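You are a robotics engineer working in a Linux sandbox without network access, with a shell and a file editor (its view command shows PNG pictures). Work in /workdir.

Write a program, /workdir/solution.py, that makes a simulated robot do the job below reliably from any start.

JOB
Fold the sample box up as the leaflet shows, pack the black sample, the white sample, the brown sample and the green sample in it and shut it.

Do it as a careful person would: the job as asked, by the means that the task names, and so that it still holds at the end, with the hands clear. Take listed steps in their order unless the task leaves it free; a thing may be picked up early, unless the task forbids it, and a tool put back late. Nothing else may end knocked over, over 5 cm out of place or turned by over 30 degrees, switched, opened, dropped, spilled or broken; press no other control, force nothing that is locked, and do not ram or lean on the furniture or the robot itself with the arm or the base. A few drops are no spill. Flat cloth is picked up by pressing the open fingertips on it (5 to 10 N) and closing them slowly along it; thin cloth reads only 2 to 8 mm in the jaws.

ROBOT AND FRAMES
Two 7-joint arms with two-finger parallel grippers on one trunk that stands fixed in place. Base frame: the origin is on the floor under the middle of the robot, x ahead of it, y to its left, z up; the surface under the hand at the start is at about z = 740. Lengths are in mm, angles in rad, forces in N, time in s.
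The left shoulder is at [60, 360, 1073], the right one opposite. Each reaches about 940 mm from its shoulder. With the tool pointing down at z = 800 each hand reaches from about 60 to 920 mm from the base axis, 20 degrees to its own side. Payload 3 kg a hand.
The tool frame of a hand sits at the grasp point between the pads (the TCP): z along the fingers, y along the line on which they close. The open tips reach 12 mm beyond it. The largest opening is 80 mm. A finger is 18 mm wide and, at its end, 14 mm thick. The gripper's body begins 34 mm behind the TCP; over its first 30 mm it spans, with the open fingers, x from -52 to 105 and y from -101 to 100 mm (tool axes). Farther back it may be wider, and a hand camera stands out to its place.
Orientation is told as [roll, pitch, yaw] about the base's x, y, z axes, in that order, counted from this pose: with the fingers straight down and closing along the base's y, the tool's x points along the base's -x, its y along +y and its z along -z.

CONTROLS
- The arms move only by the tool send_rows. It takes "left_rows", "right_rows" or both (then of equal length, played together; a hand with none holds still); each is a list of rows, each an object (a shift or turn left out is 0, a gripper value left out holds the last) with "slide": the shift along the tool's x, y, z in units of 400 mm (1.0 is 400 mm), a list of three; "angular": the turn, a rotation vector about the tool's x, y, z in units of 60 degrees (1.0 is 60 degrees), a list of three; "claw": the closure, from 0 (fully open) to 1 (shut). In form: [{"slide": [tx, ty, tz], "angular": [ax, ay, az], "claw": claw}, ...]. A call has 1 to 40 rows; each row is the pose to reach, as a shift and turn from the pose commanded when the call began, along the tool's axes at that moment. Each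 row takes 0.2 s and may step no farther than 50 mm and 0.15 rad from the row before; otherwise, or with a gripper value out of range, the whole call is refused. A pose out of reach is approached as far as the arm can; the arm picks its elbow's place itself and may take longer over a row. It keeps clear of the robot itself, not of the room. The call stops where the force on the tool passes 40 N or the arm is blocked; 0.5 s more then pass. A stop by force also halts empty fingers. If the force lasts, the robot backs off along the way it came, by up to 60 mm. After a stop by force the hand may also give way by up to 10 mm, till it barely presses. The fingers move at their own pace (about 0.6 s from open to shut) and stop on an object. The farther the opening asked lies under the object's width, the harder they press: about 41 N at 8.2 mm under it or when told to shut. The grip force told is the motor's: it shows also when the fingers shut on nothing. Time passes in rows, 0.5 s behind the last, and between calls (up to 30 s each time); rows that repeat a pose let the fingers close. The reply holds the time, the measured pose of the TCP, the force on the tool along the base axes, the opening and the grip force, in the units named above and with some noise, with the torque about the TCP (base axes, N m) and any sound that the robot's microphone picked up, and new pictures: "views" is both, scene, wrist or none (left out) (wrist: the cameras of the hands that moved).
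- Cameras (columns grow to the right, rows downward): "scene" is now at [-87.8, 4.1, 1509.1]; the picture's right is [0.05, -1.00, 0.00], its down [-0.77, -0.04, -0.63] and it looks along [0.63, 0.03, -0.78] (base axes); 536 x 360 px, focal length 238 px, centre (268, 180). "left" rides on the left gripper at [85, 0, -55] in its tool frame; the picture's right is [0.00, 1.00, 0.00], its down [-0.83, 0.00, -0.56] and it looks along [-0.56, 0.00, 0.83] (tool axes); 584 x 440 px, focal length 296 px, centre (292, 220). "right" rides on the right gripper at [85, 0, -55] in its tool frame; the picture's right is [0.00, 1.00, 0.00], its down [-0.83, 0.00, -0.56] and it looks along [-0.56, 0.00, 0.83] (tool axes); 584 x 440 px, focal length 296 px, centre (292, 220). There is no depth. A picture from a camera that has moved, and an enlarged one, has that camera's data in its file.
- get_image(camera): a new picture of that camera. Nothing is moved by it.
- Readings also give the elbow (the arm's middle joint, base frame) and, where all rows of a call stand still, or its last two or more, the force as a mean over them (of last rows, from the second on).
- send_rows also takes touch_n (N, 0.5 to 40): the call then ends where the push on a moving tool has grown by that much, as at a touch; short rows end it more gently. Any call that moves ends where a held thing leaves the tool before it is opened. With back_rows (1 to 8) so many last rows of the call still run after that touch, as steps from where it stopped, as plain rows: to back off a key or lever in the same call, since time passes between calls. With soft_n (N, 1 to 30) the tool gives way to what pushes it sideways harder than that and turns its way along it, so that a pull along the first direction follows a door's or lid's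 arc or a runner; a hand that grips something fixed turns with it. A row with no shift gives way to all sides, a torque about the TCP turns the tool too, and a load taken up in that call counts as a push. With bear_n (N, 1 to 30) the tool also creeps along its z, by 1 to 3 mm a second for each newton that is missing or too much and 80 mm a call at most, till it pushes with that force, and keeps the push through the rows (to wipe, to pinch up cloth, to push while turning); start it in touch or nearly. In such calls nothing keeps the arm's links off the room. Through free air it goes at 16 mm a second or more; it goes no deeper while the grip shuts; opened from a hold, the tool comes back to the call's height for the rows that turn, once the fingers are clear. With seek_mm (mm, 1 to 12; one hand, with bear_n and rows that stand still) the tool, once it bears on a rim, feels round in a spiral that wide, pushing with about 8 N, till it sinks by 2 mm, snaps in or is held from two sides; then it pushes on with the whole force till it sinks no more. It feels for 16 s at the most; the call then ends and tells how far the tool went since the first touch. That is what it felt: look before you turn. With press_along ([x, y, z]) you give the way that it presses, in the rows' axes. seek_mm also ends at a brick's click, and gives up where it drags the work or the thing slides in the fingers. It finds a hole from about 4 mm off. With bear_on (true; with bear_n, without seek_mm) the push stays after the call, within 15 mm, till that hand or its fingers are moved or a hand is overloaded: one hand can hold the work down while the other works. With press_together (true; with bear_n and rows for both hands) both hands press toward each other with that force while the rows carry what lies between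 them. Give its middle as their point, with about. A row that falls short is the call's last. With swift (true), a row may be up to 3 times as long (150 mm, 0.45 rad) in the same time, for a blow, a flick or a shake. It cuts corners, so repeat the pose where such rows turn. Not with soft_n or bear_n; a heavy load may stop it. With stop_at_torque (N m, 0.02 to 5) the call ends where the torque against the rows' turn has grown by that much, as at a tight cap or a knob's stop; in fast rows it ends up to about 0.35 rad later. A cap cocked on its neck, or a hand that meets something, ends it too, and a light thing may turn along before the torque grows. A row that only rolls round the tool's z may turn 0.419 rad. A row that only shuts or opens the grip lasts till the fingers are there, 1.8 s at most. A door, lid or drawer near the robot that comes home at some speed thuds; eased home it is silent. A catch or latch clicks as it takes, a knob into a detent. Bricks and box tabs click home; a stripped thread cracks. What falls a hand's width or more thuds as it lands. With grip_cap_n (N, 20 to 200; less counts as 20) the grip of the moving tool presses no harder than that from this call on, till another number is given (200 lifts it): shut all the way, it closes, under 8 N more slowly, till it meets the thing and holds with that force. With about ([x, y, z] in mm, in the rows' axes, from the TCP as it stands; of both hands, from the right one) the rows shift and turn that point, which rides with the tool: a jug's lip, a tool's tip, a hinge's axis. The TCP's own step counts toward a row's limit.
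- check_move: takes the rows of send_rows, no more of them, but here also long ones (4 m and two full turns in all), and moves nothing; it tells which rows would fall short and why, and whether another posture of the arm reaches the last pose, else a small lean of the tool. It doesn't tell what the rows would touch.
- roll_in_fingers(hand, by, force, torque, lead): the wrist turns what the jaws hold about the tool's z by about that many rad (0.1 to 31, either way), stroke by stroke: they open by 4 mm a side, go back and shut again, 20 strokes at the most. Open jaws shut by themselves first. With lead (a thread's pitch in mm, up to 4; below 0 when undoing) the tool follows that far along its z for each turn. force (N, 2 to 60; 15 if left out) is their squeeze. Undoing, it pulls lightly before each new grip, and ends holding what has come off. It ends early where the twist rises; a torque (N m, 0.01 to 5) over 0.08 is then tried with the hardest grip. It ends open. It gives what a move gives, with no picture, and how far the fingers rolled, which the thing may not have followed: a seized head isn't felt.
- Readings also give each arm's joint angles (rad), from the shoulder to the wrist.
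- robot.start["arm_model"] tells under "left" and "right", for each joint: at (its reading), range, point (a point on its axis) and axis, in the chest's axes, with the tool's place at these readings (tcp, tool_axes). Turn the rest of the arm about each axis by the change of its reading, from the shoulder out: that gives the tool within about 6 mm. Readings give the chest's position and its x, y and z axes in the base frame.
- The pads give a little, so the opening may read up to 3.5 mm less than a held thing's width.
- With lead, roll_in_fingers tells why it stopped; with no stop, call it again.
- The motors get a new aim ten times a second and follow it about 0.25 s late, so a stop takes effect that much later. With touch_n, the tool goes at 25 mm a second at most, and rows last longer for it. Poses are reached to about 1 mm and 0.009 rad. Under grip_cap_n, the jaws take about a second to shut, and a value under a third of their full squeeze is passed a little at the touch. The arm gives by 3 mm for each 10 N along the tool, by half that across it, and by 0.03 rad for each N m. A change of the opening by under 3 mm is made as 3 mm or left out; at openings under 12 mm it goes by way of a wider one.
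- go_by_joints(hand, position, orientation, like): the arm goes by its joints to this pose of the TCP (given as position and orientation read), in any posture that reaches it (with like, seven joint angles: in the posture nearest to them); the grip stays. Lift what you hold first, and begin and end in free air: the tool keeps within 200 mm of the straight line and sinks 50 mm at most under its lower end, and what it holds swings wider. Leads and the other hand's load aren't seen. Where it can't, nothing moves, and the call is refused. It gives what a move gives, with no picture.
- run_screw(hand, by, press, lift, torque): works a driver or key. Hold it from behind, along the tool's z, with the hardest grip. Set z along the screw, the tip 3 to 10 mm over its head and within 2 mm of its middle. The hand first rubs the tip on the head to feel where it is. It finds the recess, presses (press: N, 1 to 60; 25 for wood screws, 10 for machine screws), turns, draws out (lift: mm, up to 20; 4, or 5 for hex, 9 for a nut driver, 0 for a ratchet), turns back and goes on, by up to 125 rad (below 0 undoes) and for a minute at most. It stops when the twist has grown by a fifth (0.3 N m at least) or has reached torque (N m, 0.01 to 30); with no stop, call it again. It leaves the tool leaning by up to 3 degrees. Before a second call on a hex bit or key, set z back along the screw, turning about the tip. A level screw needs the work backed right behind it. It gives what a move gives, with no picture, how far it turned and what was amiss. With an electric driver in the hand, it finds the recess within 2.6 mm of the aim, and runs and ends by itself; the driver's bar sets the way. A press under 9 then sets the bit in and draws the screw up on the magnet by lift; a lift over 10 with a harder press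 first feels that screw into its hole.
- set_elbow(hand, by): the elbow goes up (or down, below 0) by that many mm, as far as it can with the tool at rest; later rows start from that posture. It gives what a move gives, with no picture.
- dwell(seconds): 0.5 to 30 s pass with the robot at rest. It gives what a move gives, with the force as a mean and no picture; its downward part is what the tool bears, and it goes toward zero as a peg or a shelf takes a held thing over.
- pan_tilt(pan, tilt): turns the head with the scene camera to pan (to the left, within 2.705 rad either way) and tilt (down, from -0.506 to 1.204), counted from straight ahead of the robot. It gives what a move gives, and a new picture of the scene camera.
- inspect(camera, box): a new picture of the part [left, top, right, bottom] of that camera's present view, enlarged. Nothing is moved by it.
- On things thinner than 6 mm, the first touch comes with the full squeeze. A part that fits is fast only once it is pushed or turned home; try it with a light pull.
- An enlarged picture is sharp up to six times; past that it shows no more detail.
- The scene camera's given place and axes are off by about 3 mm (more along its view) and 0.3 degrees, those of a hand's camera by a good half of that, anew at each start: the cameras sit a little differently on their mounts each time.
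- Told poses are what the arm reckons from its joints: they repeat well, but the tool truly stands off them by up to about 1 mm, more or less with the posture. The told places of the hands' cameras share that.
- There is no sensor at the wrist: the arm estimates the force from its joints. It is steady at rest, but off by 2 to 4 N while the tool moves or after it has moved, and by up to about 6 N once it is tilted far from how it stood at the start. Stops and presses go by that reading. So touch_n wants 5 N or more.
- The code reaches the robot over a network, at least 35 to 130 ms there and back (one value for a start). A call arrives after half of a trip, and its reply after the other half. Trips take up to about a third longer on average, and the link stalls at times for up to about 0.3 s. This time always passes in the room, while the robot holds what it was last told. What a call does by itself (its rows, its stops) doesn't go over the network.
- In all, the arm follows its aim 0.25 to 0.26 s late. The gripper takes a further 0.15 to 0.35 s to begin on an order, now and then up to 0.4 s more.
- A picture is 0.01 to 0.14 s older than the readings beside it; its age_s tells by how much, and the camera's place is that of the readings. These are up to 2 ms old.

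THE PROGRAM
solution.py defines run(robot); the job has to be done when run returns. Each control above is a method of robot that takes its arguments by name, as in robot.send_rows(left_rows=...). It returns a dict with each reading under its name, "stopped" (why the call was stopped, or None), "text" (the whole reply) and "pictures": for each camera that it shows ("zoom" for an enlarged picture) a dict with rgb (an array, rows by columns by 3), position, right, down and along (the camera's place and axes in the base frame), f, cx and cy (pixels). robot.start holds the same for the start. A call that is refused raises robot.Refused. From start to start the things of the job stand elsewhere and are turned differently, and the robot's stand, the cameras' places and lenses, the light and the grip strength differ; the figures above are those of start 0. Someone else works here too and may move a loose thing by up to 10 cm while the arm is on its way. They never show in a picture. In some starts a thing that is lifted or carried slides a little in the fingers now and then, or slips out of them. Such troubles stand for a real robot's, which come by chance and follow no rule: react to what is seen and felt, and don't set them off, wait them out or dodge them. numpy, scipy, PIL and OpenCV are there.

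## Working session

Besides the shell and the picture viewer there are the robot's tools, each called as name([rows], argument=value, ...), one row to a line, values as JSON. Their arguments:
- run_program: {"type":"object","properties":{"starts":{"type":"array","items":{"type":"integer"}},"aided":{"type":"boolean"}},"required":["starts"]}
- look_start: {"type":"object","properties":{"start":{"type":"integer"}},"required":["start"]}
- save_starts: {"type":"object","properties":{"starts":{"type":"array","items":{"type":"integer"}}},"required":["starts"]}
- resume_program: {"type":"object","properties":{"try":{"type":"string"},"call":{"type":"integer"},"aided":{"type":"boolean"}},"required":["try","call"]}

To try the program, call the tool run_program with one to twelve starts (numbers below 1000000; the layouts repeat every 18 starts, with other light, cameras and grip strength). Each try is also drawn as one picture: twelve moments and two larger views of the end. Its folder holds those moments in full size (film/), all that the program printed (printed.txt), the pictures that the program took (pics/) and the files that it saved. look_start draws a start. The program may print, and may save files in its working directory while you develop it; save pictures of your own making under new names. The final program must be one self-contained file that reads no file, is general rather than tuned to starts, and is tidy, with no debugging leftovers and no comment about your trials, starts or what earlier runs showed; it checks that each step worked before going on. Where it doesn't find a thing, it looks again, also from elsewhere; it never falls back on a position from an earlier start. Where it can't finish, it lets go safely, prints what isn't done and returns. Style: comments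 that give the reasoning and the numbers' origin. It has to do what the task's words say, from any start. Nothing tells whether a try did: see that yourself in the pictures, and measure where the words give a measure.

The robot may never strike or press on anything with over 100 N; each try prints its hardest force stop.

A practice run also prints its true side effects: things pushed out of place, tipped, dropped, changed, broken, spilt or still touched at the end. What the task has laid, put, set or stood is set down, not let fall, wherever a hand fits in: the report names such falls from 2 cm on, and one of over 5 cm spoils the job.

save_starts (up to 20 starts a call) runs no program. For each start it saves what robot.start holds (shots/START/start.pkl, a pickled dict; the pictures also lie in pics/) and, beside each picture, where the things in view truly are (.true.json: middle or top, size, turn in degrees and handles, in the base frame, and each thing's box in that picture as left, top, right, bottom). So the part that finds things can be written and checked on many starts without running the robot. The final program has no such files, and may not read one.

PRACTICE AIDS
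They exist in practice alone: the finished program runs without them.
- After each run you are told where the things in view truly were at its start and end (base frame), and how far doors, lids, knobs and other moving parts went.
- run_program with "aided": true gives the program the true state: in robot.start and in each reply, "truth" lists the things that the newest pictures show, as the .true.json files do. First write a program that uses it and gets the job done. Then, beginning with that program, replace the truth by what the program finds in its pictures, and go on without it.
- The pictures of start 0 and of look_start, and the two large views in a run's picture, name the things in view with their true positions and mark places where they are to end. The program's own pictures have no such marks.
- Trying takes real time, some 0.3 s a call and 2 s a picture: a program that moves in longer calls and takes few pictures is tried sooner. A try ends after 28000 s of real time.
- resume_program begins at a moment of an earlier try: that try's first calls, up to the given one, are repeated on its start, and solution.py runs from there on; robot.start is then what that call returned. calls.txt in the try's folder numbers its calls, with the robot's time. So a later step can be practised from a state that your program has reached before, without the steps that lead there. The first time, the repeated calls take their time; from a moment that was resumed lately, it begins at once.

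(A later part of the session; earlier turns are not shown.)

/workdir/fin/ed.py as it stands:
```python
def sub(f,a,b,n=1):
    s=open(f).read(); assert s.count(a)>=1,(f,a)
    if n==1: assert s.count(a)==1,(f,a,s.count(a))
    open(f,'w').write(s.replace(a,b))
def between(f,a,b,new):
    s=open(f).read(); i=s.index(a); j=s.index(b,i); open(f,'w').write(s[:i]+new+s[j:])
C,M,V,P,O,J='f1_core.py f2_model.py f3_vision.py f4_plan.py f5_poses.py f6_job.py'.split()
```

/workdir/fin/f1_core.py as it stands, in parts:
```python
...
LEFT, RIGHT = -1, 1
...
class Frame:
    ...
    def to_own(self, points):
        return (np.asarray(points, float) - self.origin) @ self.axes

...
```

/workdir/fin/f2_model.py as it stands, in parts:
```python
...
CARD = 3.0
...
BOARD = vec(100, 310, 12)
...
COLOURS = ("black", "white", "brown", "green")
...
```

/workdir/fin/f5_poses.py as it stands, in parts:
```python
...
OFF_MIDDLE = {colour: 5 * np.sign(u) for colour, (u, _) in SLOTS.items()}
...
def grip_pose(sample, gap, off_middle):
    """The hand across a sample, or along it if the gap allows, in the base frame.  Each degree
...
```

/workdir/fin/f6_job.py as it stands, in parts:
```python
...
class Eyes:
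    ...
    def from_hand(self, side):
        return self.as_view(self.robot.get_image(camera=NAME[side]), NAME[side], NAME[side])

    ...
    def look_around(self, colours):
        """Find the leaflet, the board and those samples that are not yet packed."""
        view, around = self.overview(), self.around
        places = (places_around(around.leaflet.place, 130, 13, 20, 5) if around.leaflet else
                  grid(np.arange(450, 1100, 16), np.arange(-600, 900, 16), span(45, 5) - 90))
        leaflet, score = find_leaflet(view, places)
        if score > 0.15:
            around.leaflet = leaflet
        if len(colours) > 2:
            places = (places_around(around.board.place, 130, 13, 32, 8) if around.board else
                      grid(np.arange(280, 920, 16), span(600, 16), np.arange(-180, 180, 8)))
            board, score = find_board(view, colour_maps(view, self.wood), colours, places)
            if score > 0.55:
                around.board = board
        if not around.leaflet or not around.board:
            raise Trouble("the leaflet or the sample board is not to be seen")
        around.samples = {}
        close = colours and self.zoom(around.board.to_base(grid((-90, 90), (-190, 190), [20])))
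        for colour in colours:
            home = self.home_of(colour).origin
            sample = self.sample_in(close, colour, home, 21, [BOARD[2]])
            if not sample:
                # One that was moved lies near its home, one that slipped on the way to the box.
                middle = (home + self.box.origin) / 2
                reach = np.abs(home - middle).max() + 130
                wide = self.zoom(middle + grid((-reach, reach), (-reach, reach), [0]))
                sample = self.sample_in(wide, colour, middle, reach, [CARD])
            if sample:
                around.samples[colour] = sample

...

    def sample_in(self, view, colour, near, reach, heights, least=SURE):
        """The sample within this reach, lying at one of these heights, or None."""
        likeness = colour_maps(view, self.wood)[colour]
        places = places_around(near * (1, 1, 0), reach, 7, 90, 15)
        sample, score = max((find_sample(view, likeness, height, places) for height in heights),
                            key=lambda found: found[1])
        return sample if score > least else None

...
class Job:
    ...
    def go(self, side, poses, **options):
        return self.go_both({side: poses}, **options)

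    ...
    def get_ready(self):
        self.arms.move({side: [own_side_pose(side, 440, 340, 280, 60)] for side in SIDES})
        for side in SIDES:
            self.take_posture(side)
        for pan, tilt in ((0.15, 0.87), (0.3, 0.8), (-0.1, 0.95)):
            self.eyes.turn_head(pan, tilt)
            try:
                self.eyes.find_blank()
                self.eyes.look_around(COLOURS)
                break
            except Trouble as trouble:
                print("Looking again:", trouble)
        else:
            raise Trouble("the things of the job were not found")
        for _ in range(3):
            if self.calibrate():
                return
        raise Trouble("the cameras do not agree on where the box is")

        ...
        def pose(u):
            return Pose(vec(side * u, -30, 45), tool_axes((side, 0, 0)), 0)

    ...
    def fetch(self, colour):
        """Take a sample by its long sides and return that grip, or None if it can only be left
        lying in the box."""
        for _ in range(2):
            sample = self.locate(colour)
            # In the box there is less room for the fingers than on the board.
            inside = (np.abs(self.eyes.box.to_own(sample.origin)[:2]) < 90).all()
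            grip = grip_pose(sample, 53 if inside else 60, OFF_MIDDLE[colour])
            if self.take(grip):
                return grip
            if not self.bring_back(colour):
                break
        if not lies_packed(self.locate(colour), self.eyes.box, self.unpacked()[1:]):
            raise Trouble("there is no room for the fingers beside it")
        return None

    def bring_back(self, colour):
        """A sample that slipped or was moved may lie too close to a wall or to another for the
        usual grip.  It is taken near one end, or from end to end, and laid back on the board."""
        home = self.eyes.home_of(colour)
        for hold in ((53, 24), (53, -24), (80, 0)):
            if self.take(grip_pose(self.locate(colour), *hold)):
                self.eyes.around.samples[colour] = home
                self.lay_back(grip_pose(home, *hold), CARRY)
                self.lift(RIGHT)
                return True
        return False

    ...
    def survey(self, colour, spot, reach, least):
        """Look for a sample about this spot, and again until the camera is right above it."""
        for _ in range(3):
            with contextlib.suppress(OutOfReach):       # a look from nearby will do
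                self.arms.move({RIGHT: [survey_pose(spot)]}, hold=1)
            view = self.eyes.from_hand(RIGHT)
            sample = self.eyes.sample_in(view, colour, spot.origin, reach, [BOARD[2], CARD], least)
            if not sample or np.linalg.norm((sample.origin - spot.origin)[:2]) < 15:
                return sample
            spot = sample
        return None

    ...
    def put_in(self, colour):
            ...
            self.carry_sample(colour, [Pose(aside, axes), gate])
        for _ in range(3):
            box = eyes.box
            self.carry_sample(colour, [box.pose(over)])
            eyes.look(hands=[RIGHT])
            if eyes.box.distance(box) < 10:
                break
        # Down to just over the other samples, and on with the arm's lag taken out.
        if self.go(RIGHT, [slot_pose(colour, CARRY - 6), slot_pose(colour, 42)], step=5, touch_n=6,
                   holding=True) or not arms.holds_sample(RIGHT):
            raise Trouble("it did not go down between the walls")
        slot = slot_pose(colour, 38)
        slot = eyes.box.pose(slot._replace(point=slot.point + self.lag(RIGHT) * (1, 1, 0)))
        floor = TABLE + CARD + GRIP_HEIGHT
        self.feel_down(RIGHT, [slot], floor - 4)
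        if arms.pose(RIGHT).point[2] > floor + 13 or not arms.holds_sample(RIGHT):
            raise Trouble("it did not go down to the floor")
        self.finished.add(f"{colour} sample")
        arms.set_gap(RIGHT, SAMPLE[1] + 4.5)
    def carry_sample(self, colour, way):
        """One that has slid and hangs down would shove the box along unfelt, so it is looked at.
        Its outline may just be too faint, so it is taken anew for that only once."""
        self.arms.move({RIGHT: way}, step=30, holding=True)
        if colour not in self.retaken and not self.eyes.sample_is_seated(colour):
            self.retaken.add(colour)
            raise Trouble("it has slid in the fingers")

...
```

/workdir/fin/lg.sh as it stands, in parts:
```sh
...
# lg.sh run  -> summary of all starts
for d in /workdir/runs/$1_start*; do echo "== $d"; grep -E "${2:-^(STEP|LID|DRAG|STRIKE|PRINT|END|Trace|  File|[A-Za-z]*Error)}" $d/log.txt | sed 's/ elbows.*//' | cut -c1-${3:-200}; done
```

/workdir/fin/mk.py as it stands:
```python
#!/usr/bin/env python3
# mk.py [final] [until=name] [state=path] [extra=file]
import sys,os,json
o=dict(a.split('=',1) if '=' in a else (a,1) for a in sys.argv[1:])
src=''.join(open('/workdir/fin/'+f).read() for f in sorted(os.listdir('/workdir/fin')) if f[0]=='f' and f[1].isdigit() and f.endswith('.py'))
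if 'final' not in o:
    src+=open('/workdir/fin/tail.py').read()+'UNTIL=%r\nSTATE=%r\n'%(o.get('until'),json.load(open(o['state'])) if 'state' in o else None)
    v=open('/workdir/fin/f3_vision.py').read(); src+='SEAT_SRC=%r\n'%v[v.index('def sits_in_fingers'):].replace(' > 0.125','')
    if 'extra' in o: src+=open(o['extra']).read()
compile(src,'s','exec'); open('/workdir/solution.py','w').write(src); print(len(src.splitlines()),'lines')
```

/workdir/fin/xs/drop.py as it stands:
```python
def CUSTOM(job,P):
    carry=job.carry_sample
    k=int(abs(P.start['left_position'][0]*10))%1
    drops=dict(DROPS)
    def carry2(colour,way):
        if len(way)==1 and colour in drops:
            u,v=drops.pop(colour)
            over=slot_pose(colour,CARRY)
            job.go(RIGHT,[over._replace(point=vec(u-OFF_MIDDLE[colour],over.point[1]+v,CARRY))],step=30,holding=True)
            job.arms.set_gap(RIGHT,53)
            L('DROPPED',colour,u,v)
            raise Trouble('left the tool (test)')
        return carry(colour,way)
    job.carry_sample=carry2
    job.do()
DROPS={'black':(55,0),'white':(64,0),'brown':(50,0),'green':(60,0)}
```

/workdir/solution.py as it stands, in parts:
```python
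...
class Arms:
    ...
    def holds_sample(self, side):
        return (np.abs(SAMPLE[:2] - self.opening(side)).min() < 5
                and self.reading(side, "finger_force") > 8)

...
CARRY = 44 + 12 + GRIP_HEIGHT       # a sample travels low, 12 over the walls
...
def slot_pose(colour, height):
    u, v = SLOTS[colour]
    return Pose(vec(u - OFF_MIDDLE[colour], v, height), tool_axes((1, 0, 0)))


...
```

```bash
cd /workdir/fin
cat > /tmp/e.py <<'EOF'
import sys; sys.path.insert(0,'/workdir/fin')
from ed import *
sub(J,'''        if len(colours) > 2:
''','''        if len(colours) == len(COLOURS):
''')
sub(J,'''    def sample_in(self, view''','''    def is_in_box(self, sample):
        return (np.abs(self.box.to_own(sample.origin)[:2]) < 90).all()

    def sample_in(self, view''')
sub(J,'''            inside = (np.abs(self.eyes.box.to_own(sample.origin)[:2]) < 90).all()
            grip = grip_pose(sample, 53 if inside else 60, OFF_MIDDLE[colour])
''','''            grip = grip_pose(sample, 53 if self.eyes.is_in_box(sample) else 60, OFF_MIDDLE[colour])
''')
sub(J,'for hold in ((53, 24), (53, -24), (80, 0)):','for hold in ((53, 24), (49.5, 24), (53, -24), (49.5, -24), (80, 0)):')
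sub(J,'''            view = self.eyes.from_hand(RIGHT)
            sample = self.eyes.sample_in(view, colour, spot.origin, reach, [BOARD[2], CARD], least)
''','''            view = self.eyes.from_hand(RIGHT)
            heights = [CARD] if self.eyes.is_in_box(spot) else [BOARD[2], CARD]
            sample = self.eyes.sample_in(view, colour, spot.origin, reach, heights, least)
''')
EOF
python3 /tmp/e.py; ./mk.py extra=xs/drop.py; awk 'length>100' f?_*.py
```

```text
2233 lines
```

run_program(starts=[144,5,9], aided=true)

```text
start 144: the program ran to its end; ended at 1037 s after 593 calls; force stops 0; side effects: stone white was dropped, not set down; stone green was dropped, not set down; sample was let fall 5 cm into its place; sample was let fall 5 cm into its place; picture: runs/116_start144/film.png
truly, at the start (base frame, mm): sample box middle [507.0, 115.0, 741.0], turned 32.0 degrees; sample middle [674.0, -132.0, 762.0], turned 96.0 degrees; sample box inside top [506.0, 116.0, 743.0], turned 32.0 degrees; sample middle [596.0, -136.0, 762.0], turned 89.0 degrees; sample middle [518.0, -140.0, 762.0], turned 91.0 degrees; sample middle [440.0, -144.0, 762.0], turned 98.0 degrees; sample box back wall middle [452.0, 202.0, 741.0], turned to -0.0 degrees (shut 90.0, open 0.0); sample box right back ear middle [557.0, 267.0, 741.0], turned to 0.0 degrees (shut 90.0, open 0.0); sample box right side middle [611.0, 180.0, 741.0], turned to 0.0 degrees (shut 90.0, open 0.0); sample board middle [557.0, -138.0, 746.0], turned 93.0 degrees; sample box lid middle [400.0, 286.0, 741.0], turned to -0.0 degrees (shut 90.0, open 0.0); sample box front wall middle [561.0, 27.0, 741.0], turned to -0.0 degrees (shut 90.0, open 0.0); sample box left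 back ear middle [348.0, 137.0, 741.0], turned to 0.0 degrees (shut 90.0, open 0.0); sample box right lid wing middle [495.0, 348.0, 741.0], turned to 0.0 degrees (shut 90.0, open 0.0); sample box left side middle [402.0, 50.0, 741.0], turned to 0.0 degrees (shut 90.0, open 0.0); sample box right front ear middle [667.0, 90.0, 741.0], turned to -0.0 degrees (shut 90.0, open 0.0)
truly, at the end (base frame, mm): sample box inside top [452.0, 37.0, 743.0], turned -91.0 degrees
truly, parts that move: sample box back wall turns from 90 (shut) to 0 (open) degrees: -0 at the start, -0.9 to 90.6 on the way, 90.6 at the end; sample box right back ear turns from 90 (shut) to 0 (open) degrees: 0 at the start, -17.7 to 151 on the way, 89.5 at the end; sample box right side turns from 90 (shut) to 0 (open) degrees: 0 at the start, 0 to 142.3 on the way, 91.7 at the end; sample box lid turns from 90 (shut) to 0 (open) degrees: -0 at the start, -0 to 92.1 on the way, 92.1 at the end; sample box front wall turns from 90 (shut) to 0 (open) degrees: -0 at the start, -0 to 90.7 on the way, 89.4 at the end; sample box left back ear turns from 90 (shut) to 0 (open) degrees: 0 at the start, -11.4 to 144.8 on the way, 90 at the end; sample box right lid wing turns from 90 (shut) to 0 (open) degrees: 0 at the start, 0 to 97.8 on the way, 89.6 at the end; sample box left side turns from 90 (shut) to 0 (open) degrees: 0 at the start, 0 to 139.8 on the way, 90 at the end
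Trouble with the black sample: left the tool (test)
Trouble with the white sample: left the tool (test)
Trouble with the brown sample: left the tool (test)
Trouble with the green sample: left the tool (test)

start 5: the program ran to its end; ended at 1003 s after 570 calls; force stops 0; side effects: sample was let fall 5 cm into its place; picture: runs/116_start5/film.png
truly, at the start (base frame, mm): sample box middle [479.0, 236.0, 741.0], turned -106.0 degrees; sample middle [294.0, -75.0, 762.0], turned -68.0 degrees; sample box inside top [481.0, 236.0, 743.0], turned -106.0 degrees; sample middle [368.0, -50.0, 762.0], turned -75.0 degrees; sample middle [442.0, -25.0, 762.0], turned -73.0 degrees; sample middle [516.0, 0.0, 762.0], turned -66.0 degrees; sample box front wall middle [380.0, 264.0, 741.0], turned to -0.0 degrees (shut 90.0, open 0.0); sample box left front ear middle [412.0, 383.0, 741.0], turned to -0.0 degrees (shut 90.0, open 0.0); sample box left side middle [513.0, 355.0, 741.0], turned to 0.0 degrees (shut 90.0, open 0.0); sample box wall top middle [356.0, 271.0, 741.0], turned to -0.0 degrees (shut 90.0, open 0.0); sample box inner wall middle [332.0, 278.0, 741.0], turned to 0.0 degrees (shut 90.0, open 0.0); sample box left back ear middle [612.0, 326.0, 741.0], turned to 0.0 degrees (shut 90.0, open 0.0); sample box back wall middle [578.0, 208.0, 741.0], turned to -0.0 degrees (shut 90.0, open 0.0); sample box right front ear middle [344.0, 147.0, 741.0], turned to -0.0 degrees (shut 90.0, open 0.0); sample box right side middle [445.0, 118.0, 741.0], turned to 0.0 degrees (shut 90.0, open 0.0); sample board middle [405.0, -38.0, 746.0], turned -71.0 degrees
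truly, at the end (base frame, mm): sample box inside top [495.0, 141.0, 743.0], turned -99.0 degrees; box leaflet middle [716.0, 613.0, 873.0], turned -104.0 degrees; sample box left side middle [510.0, 241.0, 763.0], turned to 90.0 degrees (shut 90.0, open 0.0); sample box left lid wing middle [513.0, 237.0, 764.0], turned to 87.5 degrees (shut 90.0, open 0.0); sample box wall top middle [416.0, 153.0, 785.0], turned to 80.0 degrees (shut 90.0, open 0.0); sample box left back ear middle [583.0, 205.0, 763.0], turned to 89.5 degrees (shut 90.0, open 0.0); sample box front wall middle [413.0, 154.0, 763.0], turned to 89.4 degrees (shut 90.0, open 0.0); sample box inner wall middle [420.0, 153.0, 765.0], turned to 98.9 degrees (shut 90.0, open 0.0); sample box lid flap middle [428.0, 151.0, 760.0], turned to 100.5 degrees (shut 90.0, open 0.0)
truly, parts that move: sample box front wall turns from 90 (shut) to 0 (open) degrees: -0 at the start, -0 to 90.7 on the way, 89.4 at the end; sample box left front ear turns from 90 (shut) to 0 (open) degrees: -0 at the start, -24 to 147.1 on the way, 89.6 at the end; sample box left side turns from 90 (shut) to 0 (open) degrees: 0 at the start, 0 to 144.6 on the way, 90 at the end; sample box wall top turns from 90 (shut) to 0 (open) degrees: -0 at the start, -0 to 98.4 on the way, 80 at the end; sample box inner wall turns from 90 (shut) to 0 (open) degrees: 0 at the start, 0 to 110.1 on the way, 98.9 at the end; sample box left back ear turns from 90 (shut) to 0 (open) degrees: 0 at the start, -24 to 145.1 on the way, 89.5 at the end; sample box back wall turns from 90 (shut) to 0 (open) degrees: -0 at the start, -1 to 88.9 on the way, 88.9 at the end; sample box right front ear turns from 90 (shut) to 0 (open) degrees: -0 at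 the start, -13.9 to 150.5 on the way, 89.6 at the end
Trouble with the black sample: left the tool (test)
Trouble with the white sample: left the tool (test)
Trouble with the brown sample: left the tool (test)
Trouble with the green sample: left the tool (test)

start 9: the program ran to its end; ended at 1056 s after 607 calls; force stops 0; side effects: sample was let fall 4 cm into its place; picture: runs/116_start9/film.png
truly, at the start (base frame, mm): sample box middle [544.0, 128.0, 741.0], turned -74.0 degrees; sample middle [562.0, -83.0, 762.0], turned -112.0 degrees; sample box inside top [545.0, 129.0, 743.0], turned -74.0 degrees; sample middle [633.0, -116.0, 762.0], turned -120.0 degrees; sample middle [703.0, -150.0, 762.0], turned -118.0 degrees; sample middle [774.0, -183.0, 762.0], turned -110.0 degrees; sample box left back ear middle [609.0, 274.0, 741.0], turned to 0.0 degrees (shut 90.0, open 0.0); sample box left lid wing middle [709.0, 293.0, 741.0], turned to 0.0 degrees (shut 90.0, open 0.0); sample box left side middle [510.0, 247.0, 741.0], turned to 0.0 degrees (shut 90.0, open 0.0); sample box back wall middle [643.0, 156.0, 741.0], turned to -0.0 degrees (shut 90.0, open 0.0); sample box lid middle [737.0, 183.0, 741.0], turned to 0.0 degrees (shut 90.0, open 0.0); sample box lid flap middle [827.0, 208.0, 741.0], turned to 0.0 degrees (shut 90.0, open 0.0); sample board middle [668.0, -133.0, 746.0], turned -115.0 degrees; box leaflet middle [750.0, 542.0, 873.0], turned -101.0 degrees; sample box left front ear middle [409.0, 218.0, 741.0], turned to -0.0 degrees (shut 90.0, open 0.0); sample box right back ear middle [676.0, 38.0, 741.0], turned to 0.0 degrees (shut 90.0, open 0.0)
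truly, at the end (base frame, mm): sample box inside top [498.0, 94.0, 743.0], turned -102.0 degrees; box leaflet middle [750.0, 542.0, 873.0], turned -101.0 degrees; sample box left side middle [517.0, 194.0, 763.0], turned to 90.0 degrees (shut 90.0, open 0.0); sample box left lid wing middle [519.0, 190.0, 765.0], turned to 87.5 degrees (shut 90.0, open 0.0)
truly, parts that move: sample box left back ear turns from 90 (shut) to 0 (open) degrees: 0 at the start, -17.9 to 155.6 on the way, 91.2 at the end; sample box left lid wing turns from 90 (shut) to 0 (open) degrees: 0 at the start, 0 to 105.5 on the way, 87.5 at the end; sample box left side turns from 90 (shut) to 0 (open) degrees: 0 at the start, 0 to 142.3 on the way, 90 at the end; sample box back wall turns from 90 (shut) to 0 (open) degrees: -0 at the start, -1 to 90.6 on the way, 90.5 at the end; sample box lid turns from 90 (shut) to 0 (open) degrees: 0 at the start, -0.3 to 91.7 on the way, 91.7 at the end; sample box lid flap turns from 90 (shut) to 0 (open) degrees: 0 at the start, 0 to 169.1 on the way, 101.5 at the end; sample box left front ear turns from 90 (shut) to 0 (open) degrees: -0 at the start, -17.9 to 150.1 on the way, 89.6 at the end; sample box right back ear turns from 90 (shut) to 0 (open) degrees: 0 at the start, -13.8 to 146.3 on the way, 90.1 at the end
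Trouble with the flap: a hand cannot reach its place
Trouble with the black sample: left the tool (test)
Trouble with the white sample: left the tool (test)
Trouble with the brown sample: left the tool (test)
Trouble with the green sample: left the tool (test)
```

```bash
cd /workdir/runs; for s in 144 5 9; do echo "=== $s"; awk '/DROPPED white/{p=1} /STEP .*lid/{p=0} p' 116_start$s/log.txt | grep -E "DROPPED|SAMPLE.* right |touch_n': 10|grip_cap|^STEP|^PRINT" | sed 's/ STOP.*/ STOP/; s/ elbows.*//' | cut -c1-140 ; done
```

```text
=== 144
DROPPED white 64 0
PRINT #430 Trouble with the white sample: left the tool (test)
STEP #439 t=771 white sample ['right'] room 22
 SAMPLE #441 p116 white right reach 140 h3 0.84 (431,-27,89) err(0.3,-0.4,0.0) z3
  #443 783 send_ 24 {'touch_n': 10} R(59.7,-20.3,16.6) F(0,0,1) w52.5  
  #444 785 send_ 3 {'grip_cap_n': 200} R(59.8,-20.5,16.7) F(0,1,0) w44.9  
STEP #459 t=801 brown sample ['right'] room 22
 SAMPLE #461 p123 brown right reach 140 h12 0.86 (518,-142,-90) err(-2.0,-0.3,-1.0) z12 h3 0.63 (517,-142,-90) err(-2.0,0.7,-1.0) z12
  #463 812 send_ 19 {'touch_n': 10} R(183.0,68.6,26.6) F(0,1,-0) w60.4  
  #464 813 send_ 3 {'grip_cap_n': 200} R(183.0,68.5,26.7) F(-0,1,-0) w44.6  
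DROPPED brown 50 0
PRINT #469 Trouble with the brown sample: left the tool (test)
STEP #478 t=827 brown sample ['right'] room 22
 SAMPLE #480 p129 brown right reach 140 h3 0.88 (499,-14,90) err(1.9,0.5,0.0) z3
  #482 837 send_ 24 {'touch_n': 10} R(54.8,48.1,49.9) F(-1,2,3) w52.8 STOP
 SAMPLE #485 p130 brown right reach 140 h3 0.76 (497,-15,-93) err(-2.6,1.0,-3.0) z3
  #487 847 send_ 24 {'touch_n': 10} R(26.7,46.5,16.6) F(0,-0,0) w52.8  
  #488 849 send_ 3 {'grip_cap_n': 200} R(26.6,46.5,16.7) F(0,-1,2) w45.9  
 SAMPLE #495 p131 brown right reach 140 h12 0.82 (515,-139,-88) err(-1.4,0.6,-1.0) z12 h3 0.63 (515,-139,-89) err(-1.0,1.3,-2.0) z12
  #497 868 send_ 19 {'touch_n': 10} R(180.5,66.7,26.0) F(0,0,2) w59.7  
  #498 870 send_ 3 {'grip_cap_n': 200} R(180.5,66.2,26.1) F(-1,-0,2) w44.9  
STEP #516 t=889 green sample ['right'] room 22
 SAMPLE #518 p139 green right reach 140 h12 0.86 (440,-145,-81) err(-1.1,0.3,1.0) z12 h3 0.64 (440,-138,-82) err(6.0,-0.4,0.0) z12
  #520 899 send_ 19 {'touch_n': 10} R(178.0,-10.9,26.7) F(1,1,0) w60.4  
  #521 900 send_ 3 {'grip_cap_n': 200} R(178.0,-10.8,26.8) F(1,1,0) w44.6  
DROPPED green 60 0
PRINT #526 Trouble with the green sample: left the tool (test)
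STEP #534 t=912 green sample ['right'] room 22
 SAMPLE #536 p145 green right reach 140 h3 0.62 (499,-24,-87) err(-1.2,-0.4,4.0) z3
  #538 921 send_ 24 {'touch_n': 10} R(55.3,48.7,49.2) F(1,1,4) w52.8 STOP
 SAMPLE #541 p146 green right reach 140 h3 0.64 (500,-24,-88) err(-1.2,-1.1,3.0) z3
  #543 930 send_ 24 {'touch_n': 10} R(36.4,47.1,17.3) F(1,-0,2) w52.8  
  #544 933 send_ 3 {'grip_cap_n': 200} R(36.5,47.1,17.4) F(1,-1,2) w45.2  
 SAMPLE #551 p147 green right reach 140 h12 0.89 (435,-141,89) err(1.6,-0.7,0.0) z12 h3 0.62 (436,-136,91) err(-2.6,0.0,2.0) z12
  #553 951 send_ 19 {'touch_n': 10} R(172.6,-14.0,26.2) F(-0,0,2) w60.1  
  #554 953 send_ 3 {'grip_cap_n': 200} R(172.5,-14.0,26.3) F(-0,0,3) w44.9  
=== 5
DROPPED white 64 0
PRINT #407 Trouble with the white sample: left the tool (test)
STEP #415 t=732 white sample ['right'] room 26
 SAMPLE #417 p113 white right reach 140 h3 0.72 (470,81,83) err(1.1,0.2,1.0) z3
  #419 745 send_ 24 {'touch_n': 10} R(57.9,-19.0,17.4) F(1,-1,-1) w52.9  
  #420 746 send_ 3 {'grip_cap_n': 200} R(57.9,-19.1,17.4) F(2,-2,-1) w44.9  
STEP #436 t=765 brown sample ['right'] room 26
 SAMPLE #438 p120 brown right reach 140 h12 0.89 (445,-48,-79) err(-3.1,-0.3,0.0) z12 h3 0.61 (444,-45,-80) err(-0.3,-0.1,-1.0) z12
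  #440 776 send_ 19 {'touch_n': 10} R(198.4,-23.5,25.0) F(1,-0,0) w60.0  
  #441 777 send_ 3 {'grip_cap_n': 200} R(198.3,-23.5,25.2) F(1,-0,0) w45.1  
DROPPED brown 50 0
PRINT #446 Trouble with the brown sample: left the tool (test)
STEP #454 t=788 brown sample ['right'] room 26
 SAMPLE #456 p126 brown right reach 140 h3 0.80 (537,82,81) err(4.3,0.8,-1.0) z3
  #458 798 send_ 24 {'touch_n': 10} R(55.6,47.5,50.3) F(-1,-1,2) w52.7 STOP
 SAMPLE #461 p127 brown right reach 140 h3 0.75 (536,82,-99) err(-2.9,0.1,0.0) z3
  #463 806 send_ 24 {'touch_n': 10} R(27.8,46.8,17.0) F(1,-1,1) w52.7  
  #464 808 send_ 3 {'grip_cap_n': 200} R(27.7,46.9,17.2) F(2,-2,3) w44.9  
 SAMPLE #471 p128 brown right reach 140 h12 0.80 (436,-50,-76) err(-4.1,-0.1,0.0) z12 h3 0.58 (437,-49,-76) err(-3.5,-0.7,0.0) z12
  #473 827 send_ 19 {'touch_n': 10} R(200.9,-32.0,26.6) F(-0,-1,0) w59.8  
  #474 829 send_ 3 {'grip_cap_n': 200} R(201.0,-32.2,26.5) F(-0,-1,1) w44.6  
STEP #492 t=849 green sample ['right'] room 28
 SAMPLE #494 p136 green right reach 140 h12 0.98 (521,-30,-72) err(-3.3,-0.2,0.0) z12 h3 0.78 (519,-23,-73) err(4.0,-0.4,-1.0) z12
  #496 859 send_ 19 {'touch_n': 10} R(160.2,45.9,23.9) F(1,-1,1) w60.5  
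  #497 861 send_ 3 {'grip_cap_n': 200} R(160.2,45.9,23.8) F(2,-2,4) w45.1  
DROPPED green 60 0
PRINT #502 Trouble with the green sample: left the tool (test)
STEP #511 t=874 green sample ['right'] room 28
 SAMPLE #513 p142 green right reach 140 h3 0.70 (539,72,-96) err(-2.4,-2.8,3.0) z3
  #515 884 send_ 24 {'touch_n': 10} R(55.2,51.5,49.8) F(-0,-0,2) w53.1 STOP
 SAMPLE #518 p143 green right reach 140 h3 0.69 (539,72,-96) err(-2.8,-2.8,3.0) z3
  #520 894 send_ 24 {'touch_n': 10} R(36.8,49.7,16.5) F(0,-1,1) w53.1  
  #521 896 send_ 3 {'grip_cap_n': 200} R(36.7,49.5,16.6) F(-0,-1,1) w45.5  
 SAMPLE #528 p144 green right reach 140 h12 0.97 (511,-29,-78) err(-2.6,-0.7,0.0) z12 h3 0.75 (510,-22,-78) err(4.8,-1.3,0.0) z12
  #530 914 send_ 19 {'touch_n': 10} R(160.3,36.2,25.9) F(-0,-1,1) w60.5  
  #531 916 send_ 3 {'grip_cap_n': 200} R(160.4,36.1,26.0) F(-0,-1,1) w45.1  
=== 9
DROPPED white 64 0
PRINT #441 Trouble with the white sample: left the tool (test)
STEP #450 t=774 white sample ['right'] room 22
 SAMPLE #452 p118 white right reach 140 h3 0.75 (463,36,79) err(0.5,0.3,1.0) z3
  #454 786 send_ 24 {'touch_n': 10} R(58.8,-20.1,20.0) F(-1,1,1) w53.2  
  #455 788 send_ 3 {'grip_cap_n': 200} R(58.9,-20.0,20.1) F(-1,1,1) w45.0  
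STEP #471 t=808 brown sample ['right'] room 22
 SAMPLE #473 p125 brown right reach 140 h12 0.80 (703,-153,63) err(2.3,0.3,0.0) z12 h3 0.60 (705,-150,61) err(-0.9,0.5,-2.0) z12
  #475 818 send_ 19 {'touch_n': 10} R(204.8,252.6,24.8) F(-1,2,-0) w60.0  
  #476 820 send_ 3 {'grip_cap_n': 200} R(204.8,252.5,25.0) F(-0,1,1) w45.0  
DROPPED brown 50 0
PRINT #481 Trouble with the brown sample: left the tool (test)
STEP #490 t=834 brown sample ['right'] room 22
 SAMPLE #492 p131 brown right reach 140 h3 0.90 (533,37,78) err(1.6,-0.6,0.0) z3
  #494 844 send_ 24 {'touch_n': 10} R(52.5,47.5,48.1) F(-2,1,3) w53.0 STOP
 SAMPLE #497 p132 brown right reach 140 h3 0.84 (534,36,77) err(1.9,0.1,-1.0) z3
  #499 854 send_ 24 {'touch_n': 10} R(26.0,48.1,16.6) F(-2,0,1) w53.0  
  #500 856 send_ 3 {'grip_cap_n': 200} R(26.0,48.0,16.7) F(-2,0,1) w45.4  
 SAMPLE #507 p133 brown right reach 140 h12 0.82 (695,-146,61) err(2.5,0.7,0.0) z12 h3 0.58 (697,-144,60) err(-0.6,1.4,-1.0) z12
  #509 875 send_ 19 {'touch_n': 10} R(200.0,242.7,26.8) F(-3,3,2) w60.2  
  #510 877 send_ 3 {'grip_cap_n': 200} R(200.0,242.7,26.7) F(-4,2,2) w44.8  
STEP #528 t=898 green sample ['right'] room 22
 SAMPLE #530 p141 green right reach 140 h12 0.82 (774,-184,68) err(0.5,0.2,-2.0) z12 h3 0.63 (776,-178,67) err(-6.5,-0.6,-3.0) z12
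  #532 909 send_ 19 {'touch_n': 10} R(210.9,330.8,27.8) F(-1,0,0) w60.0  
  #533 910 send_ 3 {'grip_cap_n': 200} R(210.9,330.9,27.8) F(-1,1,0) w45.1  
DROPPED green 60 0
PRINT #538 Trouble with the green sample: left the tool (test)
STEP #547 t=925 green sample ['right'] room 22
 SAMPLE #549 p147 green right reach 140 h3 0.65 (531,24,-101) err(-1.2,1.7,0.0) z3
  #551 934 send_ 24 {'touch_n': 10} R(56.7,49.5,50.2) F(-2,1,3) w53.2 STOP
 SAMPLE #554 p148 green right reach 140 h3 0.68 (532,24,-101) err(-1.1,1.0,0.0) z3
  #556 944 send_ 24 {'touch_n': 10} R(37.8,48.5,17.0) F(-1,1,2) w53.0  
  #557 946 send_ 3 {'grip_cap_n': 200} R(37.9,48.6,17.1) F(-1,1,2) w45.1  
 SAMPLE #564 p149 green right reach 140 h12 0.82 (764,-181,62) err(-0.1,0.3,2.0) z12 h3 0.57 (765,-179,60) err(-1.9,-0.4,0.0) z12
  #566 966 send_ 19 {'touch_n': 10} R(208.2,320.5,26.3) F(-0,3,2) w60.1  
  #567 968 send_ 3 {'grip_cap_n': 200} R(208.6,320.6,26.3) F(-1,0,3) w45.2  
```

```bash
cd /workdir/fin; sed -n '/def put_in/,/def lay_back/p' f6_job.py
cat > /tmp/e.py <<'EOF'
import sys; sys.path.insert(0,'/workdir/fin')
from ed import *
sub(J,'''        for _ in range(3):
            box = eyes.box
            self.carry_sample(colour, [box.pose(over)])
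''','''        # Once past the wall it can wait lower, where a slip does less harm.
        waiting = slot_pose(colour, CARRY - 7)
        for _ in range(3):
            box = eyes.box
            self.carry_sample(colour, [box.pose(over), box.pose(waiting)])
''')
sub(J,'''        if self.go(RIGHT, [slot_pose(colour, CARRY - 6), slot_pose(colour, 42)], step=5, touch_n=6,
                   holding=True) or not arms.holds_sample(RIGHT):
''','''        if (self.go(RIGHT, [waiting, slot_pose(colour, 42)], step=5, touch_n=6, holding=True)
                or not arms.holds_sample(RIGHT)):
''')
EOF
python3 /tmp/e.py; ./mk.py final; python3 lint.py; awk 'length>100' ../solution.py; cp ../solution.py old/final_v5.py; diff old/final_v4.py old/final_v5.py
```

```text
    def put_in(self, colour):
        arms, eyes = self.arms, self.eyes
        point, axes, _ = raised(arms.aim[RIGHT], TABLE + CARRY)
        arms.move({RIGHT: [Pose(point, axes)]}, step=15, holding=True)
        over = slot_pose(colour, CARRY)
        if self.where(RIGHT)[0] > 150:
            # Sideways out of the row on the board, and into the box along its own row: so it
            # never hangs over another sample.
            gate = eyes.box.pose(over._replace(point=vec(150, *over.point[1:])))
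            along = axes[:, 0] * (1, 1, 0)
            aside = point + along * np.clip((gate.point - point) @ along, -75, 75)
            far, bearing = polar(aside - shoulder(RIGHT))
            aside[:2] -= max(far - UPRIGHT_REACH, 0) * ray(bearing)
            self.carry_sample(colour, [Pose(aside, axes), gate])
        for _ in range(3):
            box = eyes.box
            self.carry_sample(colour, [box.pose(over)])
            eyes.look(hands=[RIGHT])
            if eyes.box.distance(box) < 10:
                break
        # Down to just over the other samples, and on with the arm's lag taken out.
        if self.go(RIGHT, [slot_pose(colour, CARRY - 6), slot_pose(colour, 42)], step=5, touch_n=6,
                   holding=True) or not arms.holds_sample(RIGHT):
            raise Trouble("it did not go down between the walls")
        slot = slot_pose(colour, 38)
        slot = eyes.box.pose(slot._replace(point=slot.point + self.lag(RIGHT) * (1, 1, 0)))
        floor = TABLE + CARD + GRIP_HEIGHT
        self.feel_down(RIGHT, [slot], floor - 4)
        if arms.pose(RIGHT).point[2] > floor + 13 or not arms.holds_sample(RIGHT):
            raise Trouble("it did not go down to the floor")
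        self.finished.add(f"{colour} sample")
        arms.set_gap(RIGHT, SAMPLE[1] + 4.5)

    def carry_sample(self, colour, way):
        """One that has slid and hangs down would shove the box along unfelt, so it is looked at.
        Its outline may just be too faint, so it is taken anew for that only once."""
        self.arms.move({RIGHT: way}, step=30, holding=True)
        if colour not in self.retaken and not self.eyes.sample_is_seated(colour):
            self.retaken.add(colour)
            raise Trouble("it has slid in the fingers")

    def lay_back(self, grip, height):
2073 lines
unused run
undefined set()
1021c1021
< def grip_pose(colour, sample, gap):
---
> def grip_pose(sample, gap, off_middle):
1024,1029c1024,1026
<     point = sample.origin + GRIP_HEIGHT * UP
<     if gap > SAMPLE[0]:
<         axes = pointing_down(wrap(sample.yaw + 90, 45, 180))
<     else:
<         axes = pointing_down(wrap(sample.yaw, 90, 180))
<         point -= OFF_MIDDLE[colour] * axes[:, 0]
---
>     axes = pointing_down(wrap(sample.yaw + 90, 45, 180) if gap > SAMPLE[0] else
>                          wrap(sample.yaw, 90, 180))
>     point = sample.origin + GRIP_HEIGHT * UP - off_middle * axes[:, 0]
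1036c1033
< def survey_pose(colour, sample):
---
> def survey_pose(sample):
1039c1036
<     axes = grip_pose(colour, sample, 60).axes
---
>     axes = grip_pose(sample, 60, 0).axes
1152c1149
<         if len(colours) > 2:
---
>         if len(colours) == len(COLOURS):
1179a1177,1179
>     def is_in_box(self, sample):
>         return (np.abs(self.box.to_own(sample.origin)[:2]) < 90).all()
> 
1858,1862c1858,1860
<         """Take a sample by its long sides and return that grip.  One that slipped or was moved
<         may lie too close to a wall or to another for that; it is first taken by its ends and laid
<         back on the board.  Returns None if it can only be left lying in the box."""
<         eyes = self.eyes
<         for by_ends in (False, True, False):
---
>         """Take a sample by its long sides and return that grip, or None if it can only be left
>         lying in the box."""
>         for _ in range(2):
1865,1866c1863
<             inside = (np.abs(eyes.box.to_own(sample.origin)[:2]) < 90).all()
<             grip = grip_pose(colour, sample, 80 if by_ends else 53 if inside else 60)
---
>             grip = grip_pose(sample, 53 if self.eyes.is_in_box(sample) else 60, OFF_MIDDLE[colour])
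1868,1873c1865,1868
<                 if not by_ends:
<                     return grip
<                 eyes.around.samples[colour] = eyes.home_of(colour)
<                 self.lay_back(grip_pose(colour, eyes.home_of(colour), 80), CARRY)
<             self.lift(RIGHT)
<         if not lies_packed(sample, eyes.box, self.unpacked()[1:]):
---
>                 return grip
>             if not self.bring_back(colour):
>                 break
>         if not lies_packed(self.locate(colour), self.eyes.box, self.unpacked()[1:]):
1874a1870,1882
>         return None
> 
>     def bring_back(self, colour):
>         """A sample that slipped or was moved may lie too close to a wall or to another for the
>         usual grip.  It is taken near one end, or from end to end, and laid back on the board."""
>         home = self.eyes.home_of(colour)
>         for hold in ((53, 24), (49.5, 24), (53, -24), (49.5, -24), (80, 0)):
>             if self.take(grip_pose(self.locate(colour), *hold)):
>                 self.eyes.around.samples[colour] = home
>                 self.lay_back(grip_pose(home, *hold), CARRY)
>                 self.lift(RIGHT)
>                 return True
>         return False
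1894c1902
<                 self.arms.move({RIGHT: [survey_pose(colour, spot)]}, hold=1)
---
>                 self.arms.move({RIGHT: [survey_pose(spot)]}, hold=1)
1896c1904,1905
<             sample = self.eyes.sample_in(view, colour, spot.origin, reach, [BOARD[2], CARD], least)
---
>             heights = [CARD] if self.eyes.is_in_box(spot) else [BOARD[2], CARD]
>             sample = self.eyes.sample_in(view, colour, spot.origin, reach, heights, least)
1909a1919
>             self.lift(RIGHT)
1930a1941,1942
>         # Once past the wall it can wait lower, where a slip does less harm.
>         waiting = slot_pose(colour, CARRY - 7)
1933c1945
<             self.carry_sample(colour, [box.pose(over)])
---
>             self.carry_sample(colour, [box.pose(over), box.pose(waiting)])
1938,1939c1950,1951
<         if self.go(RIGHT, [slot_pose(colour, CARRY - 6), slot_pose(colour, 42)], step=5, touch_n=6,
<                    holding=True) or not arms.holds_sample(RIGHT):
---
>         if (self.go(RIGHT, [waiting, slot_pose(colour, 42)], step=5, touch_n=6, holding=True)
>                 or not arms.holds_sample(RIGHT)):
```

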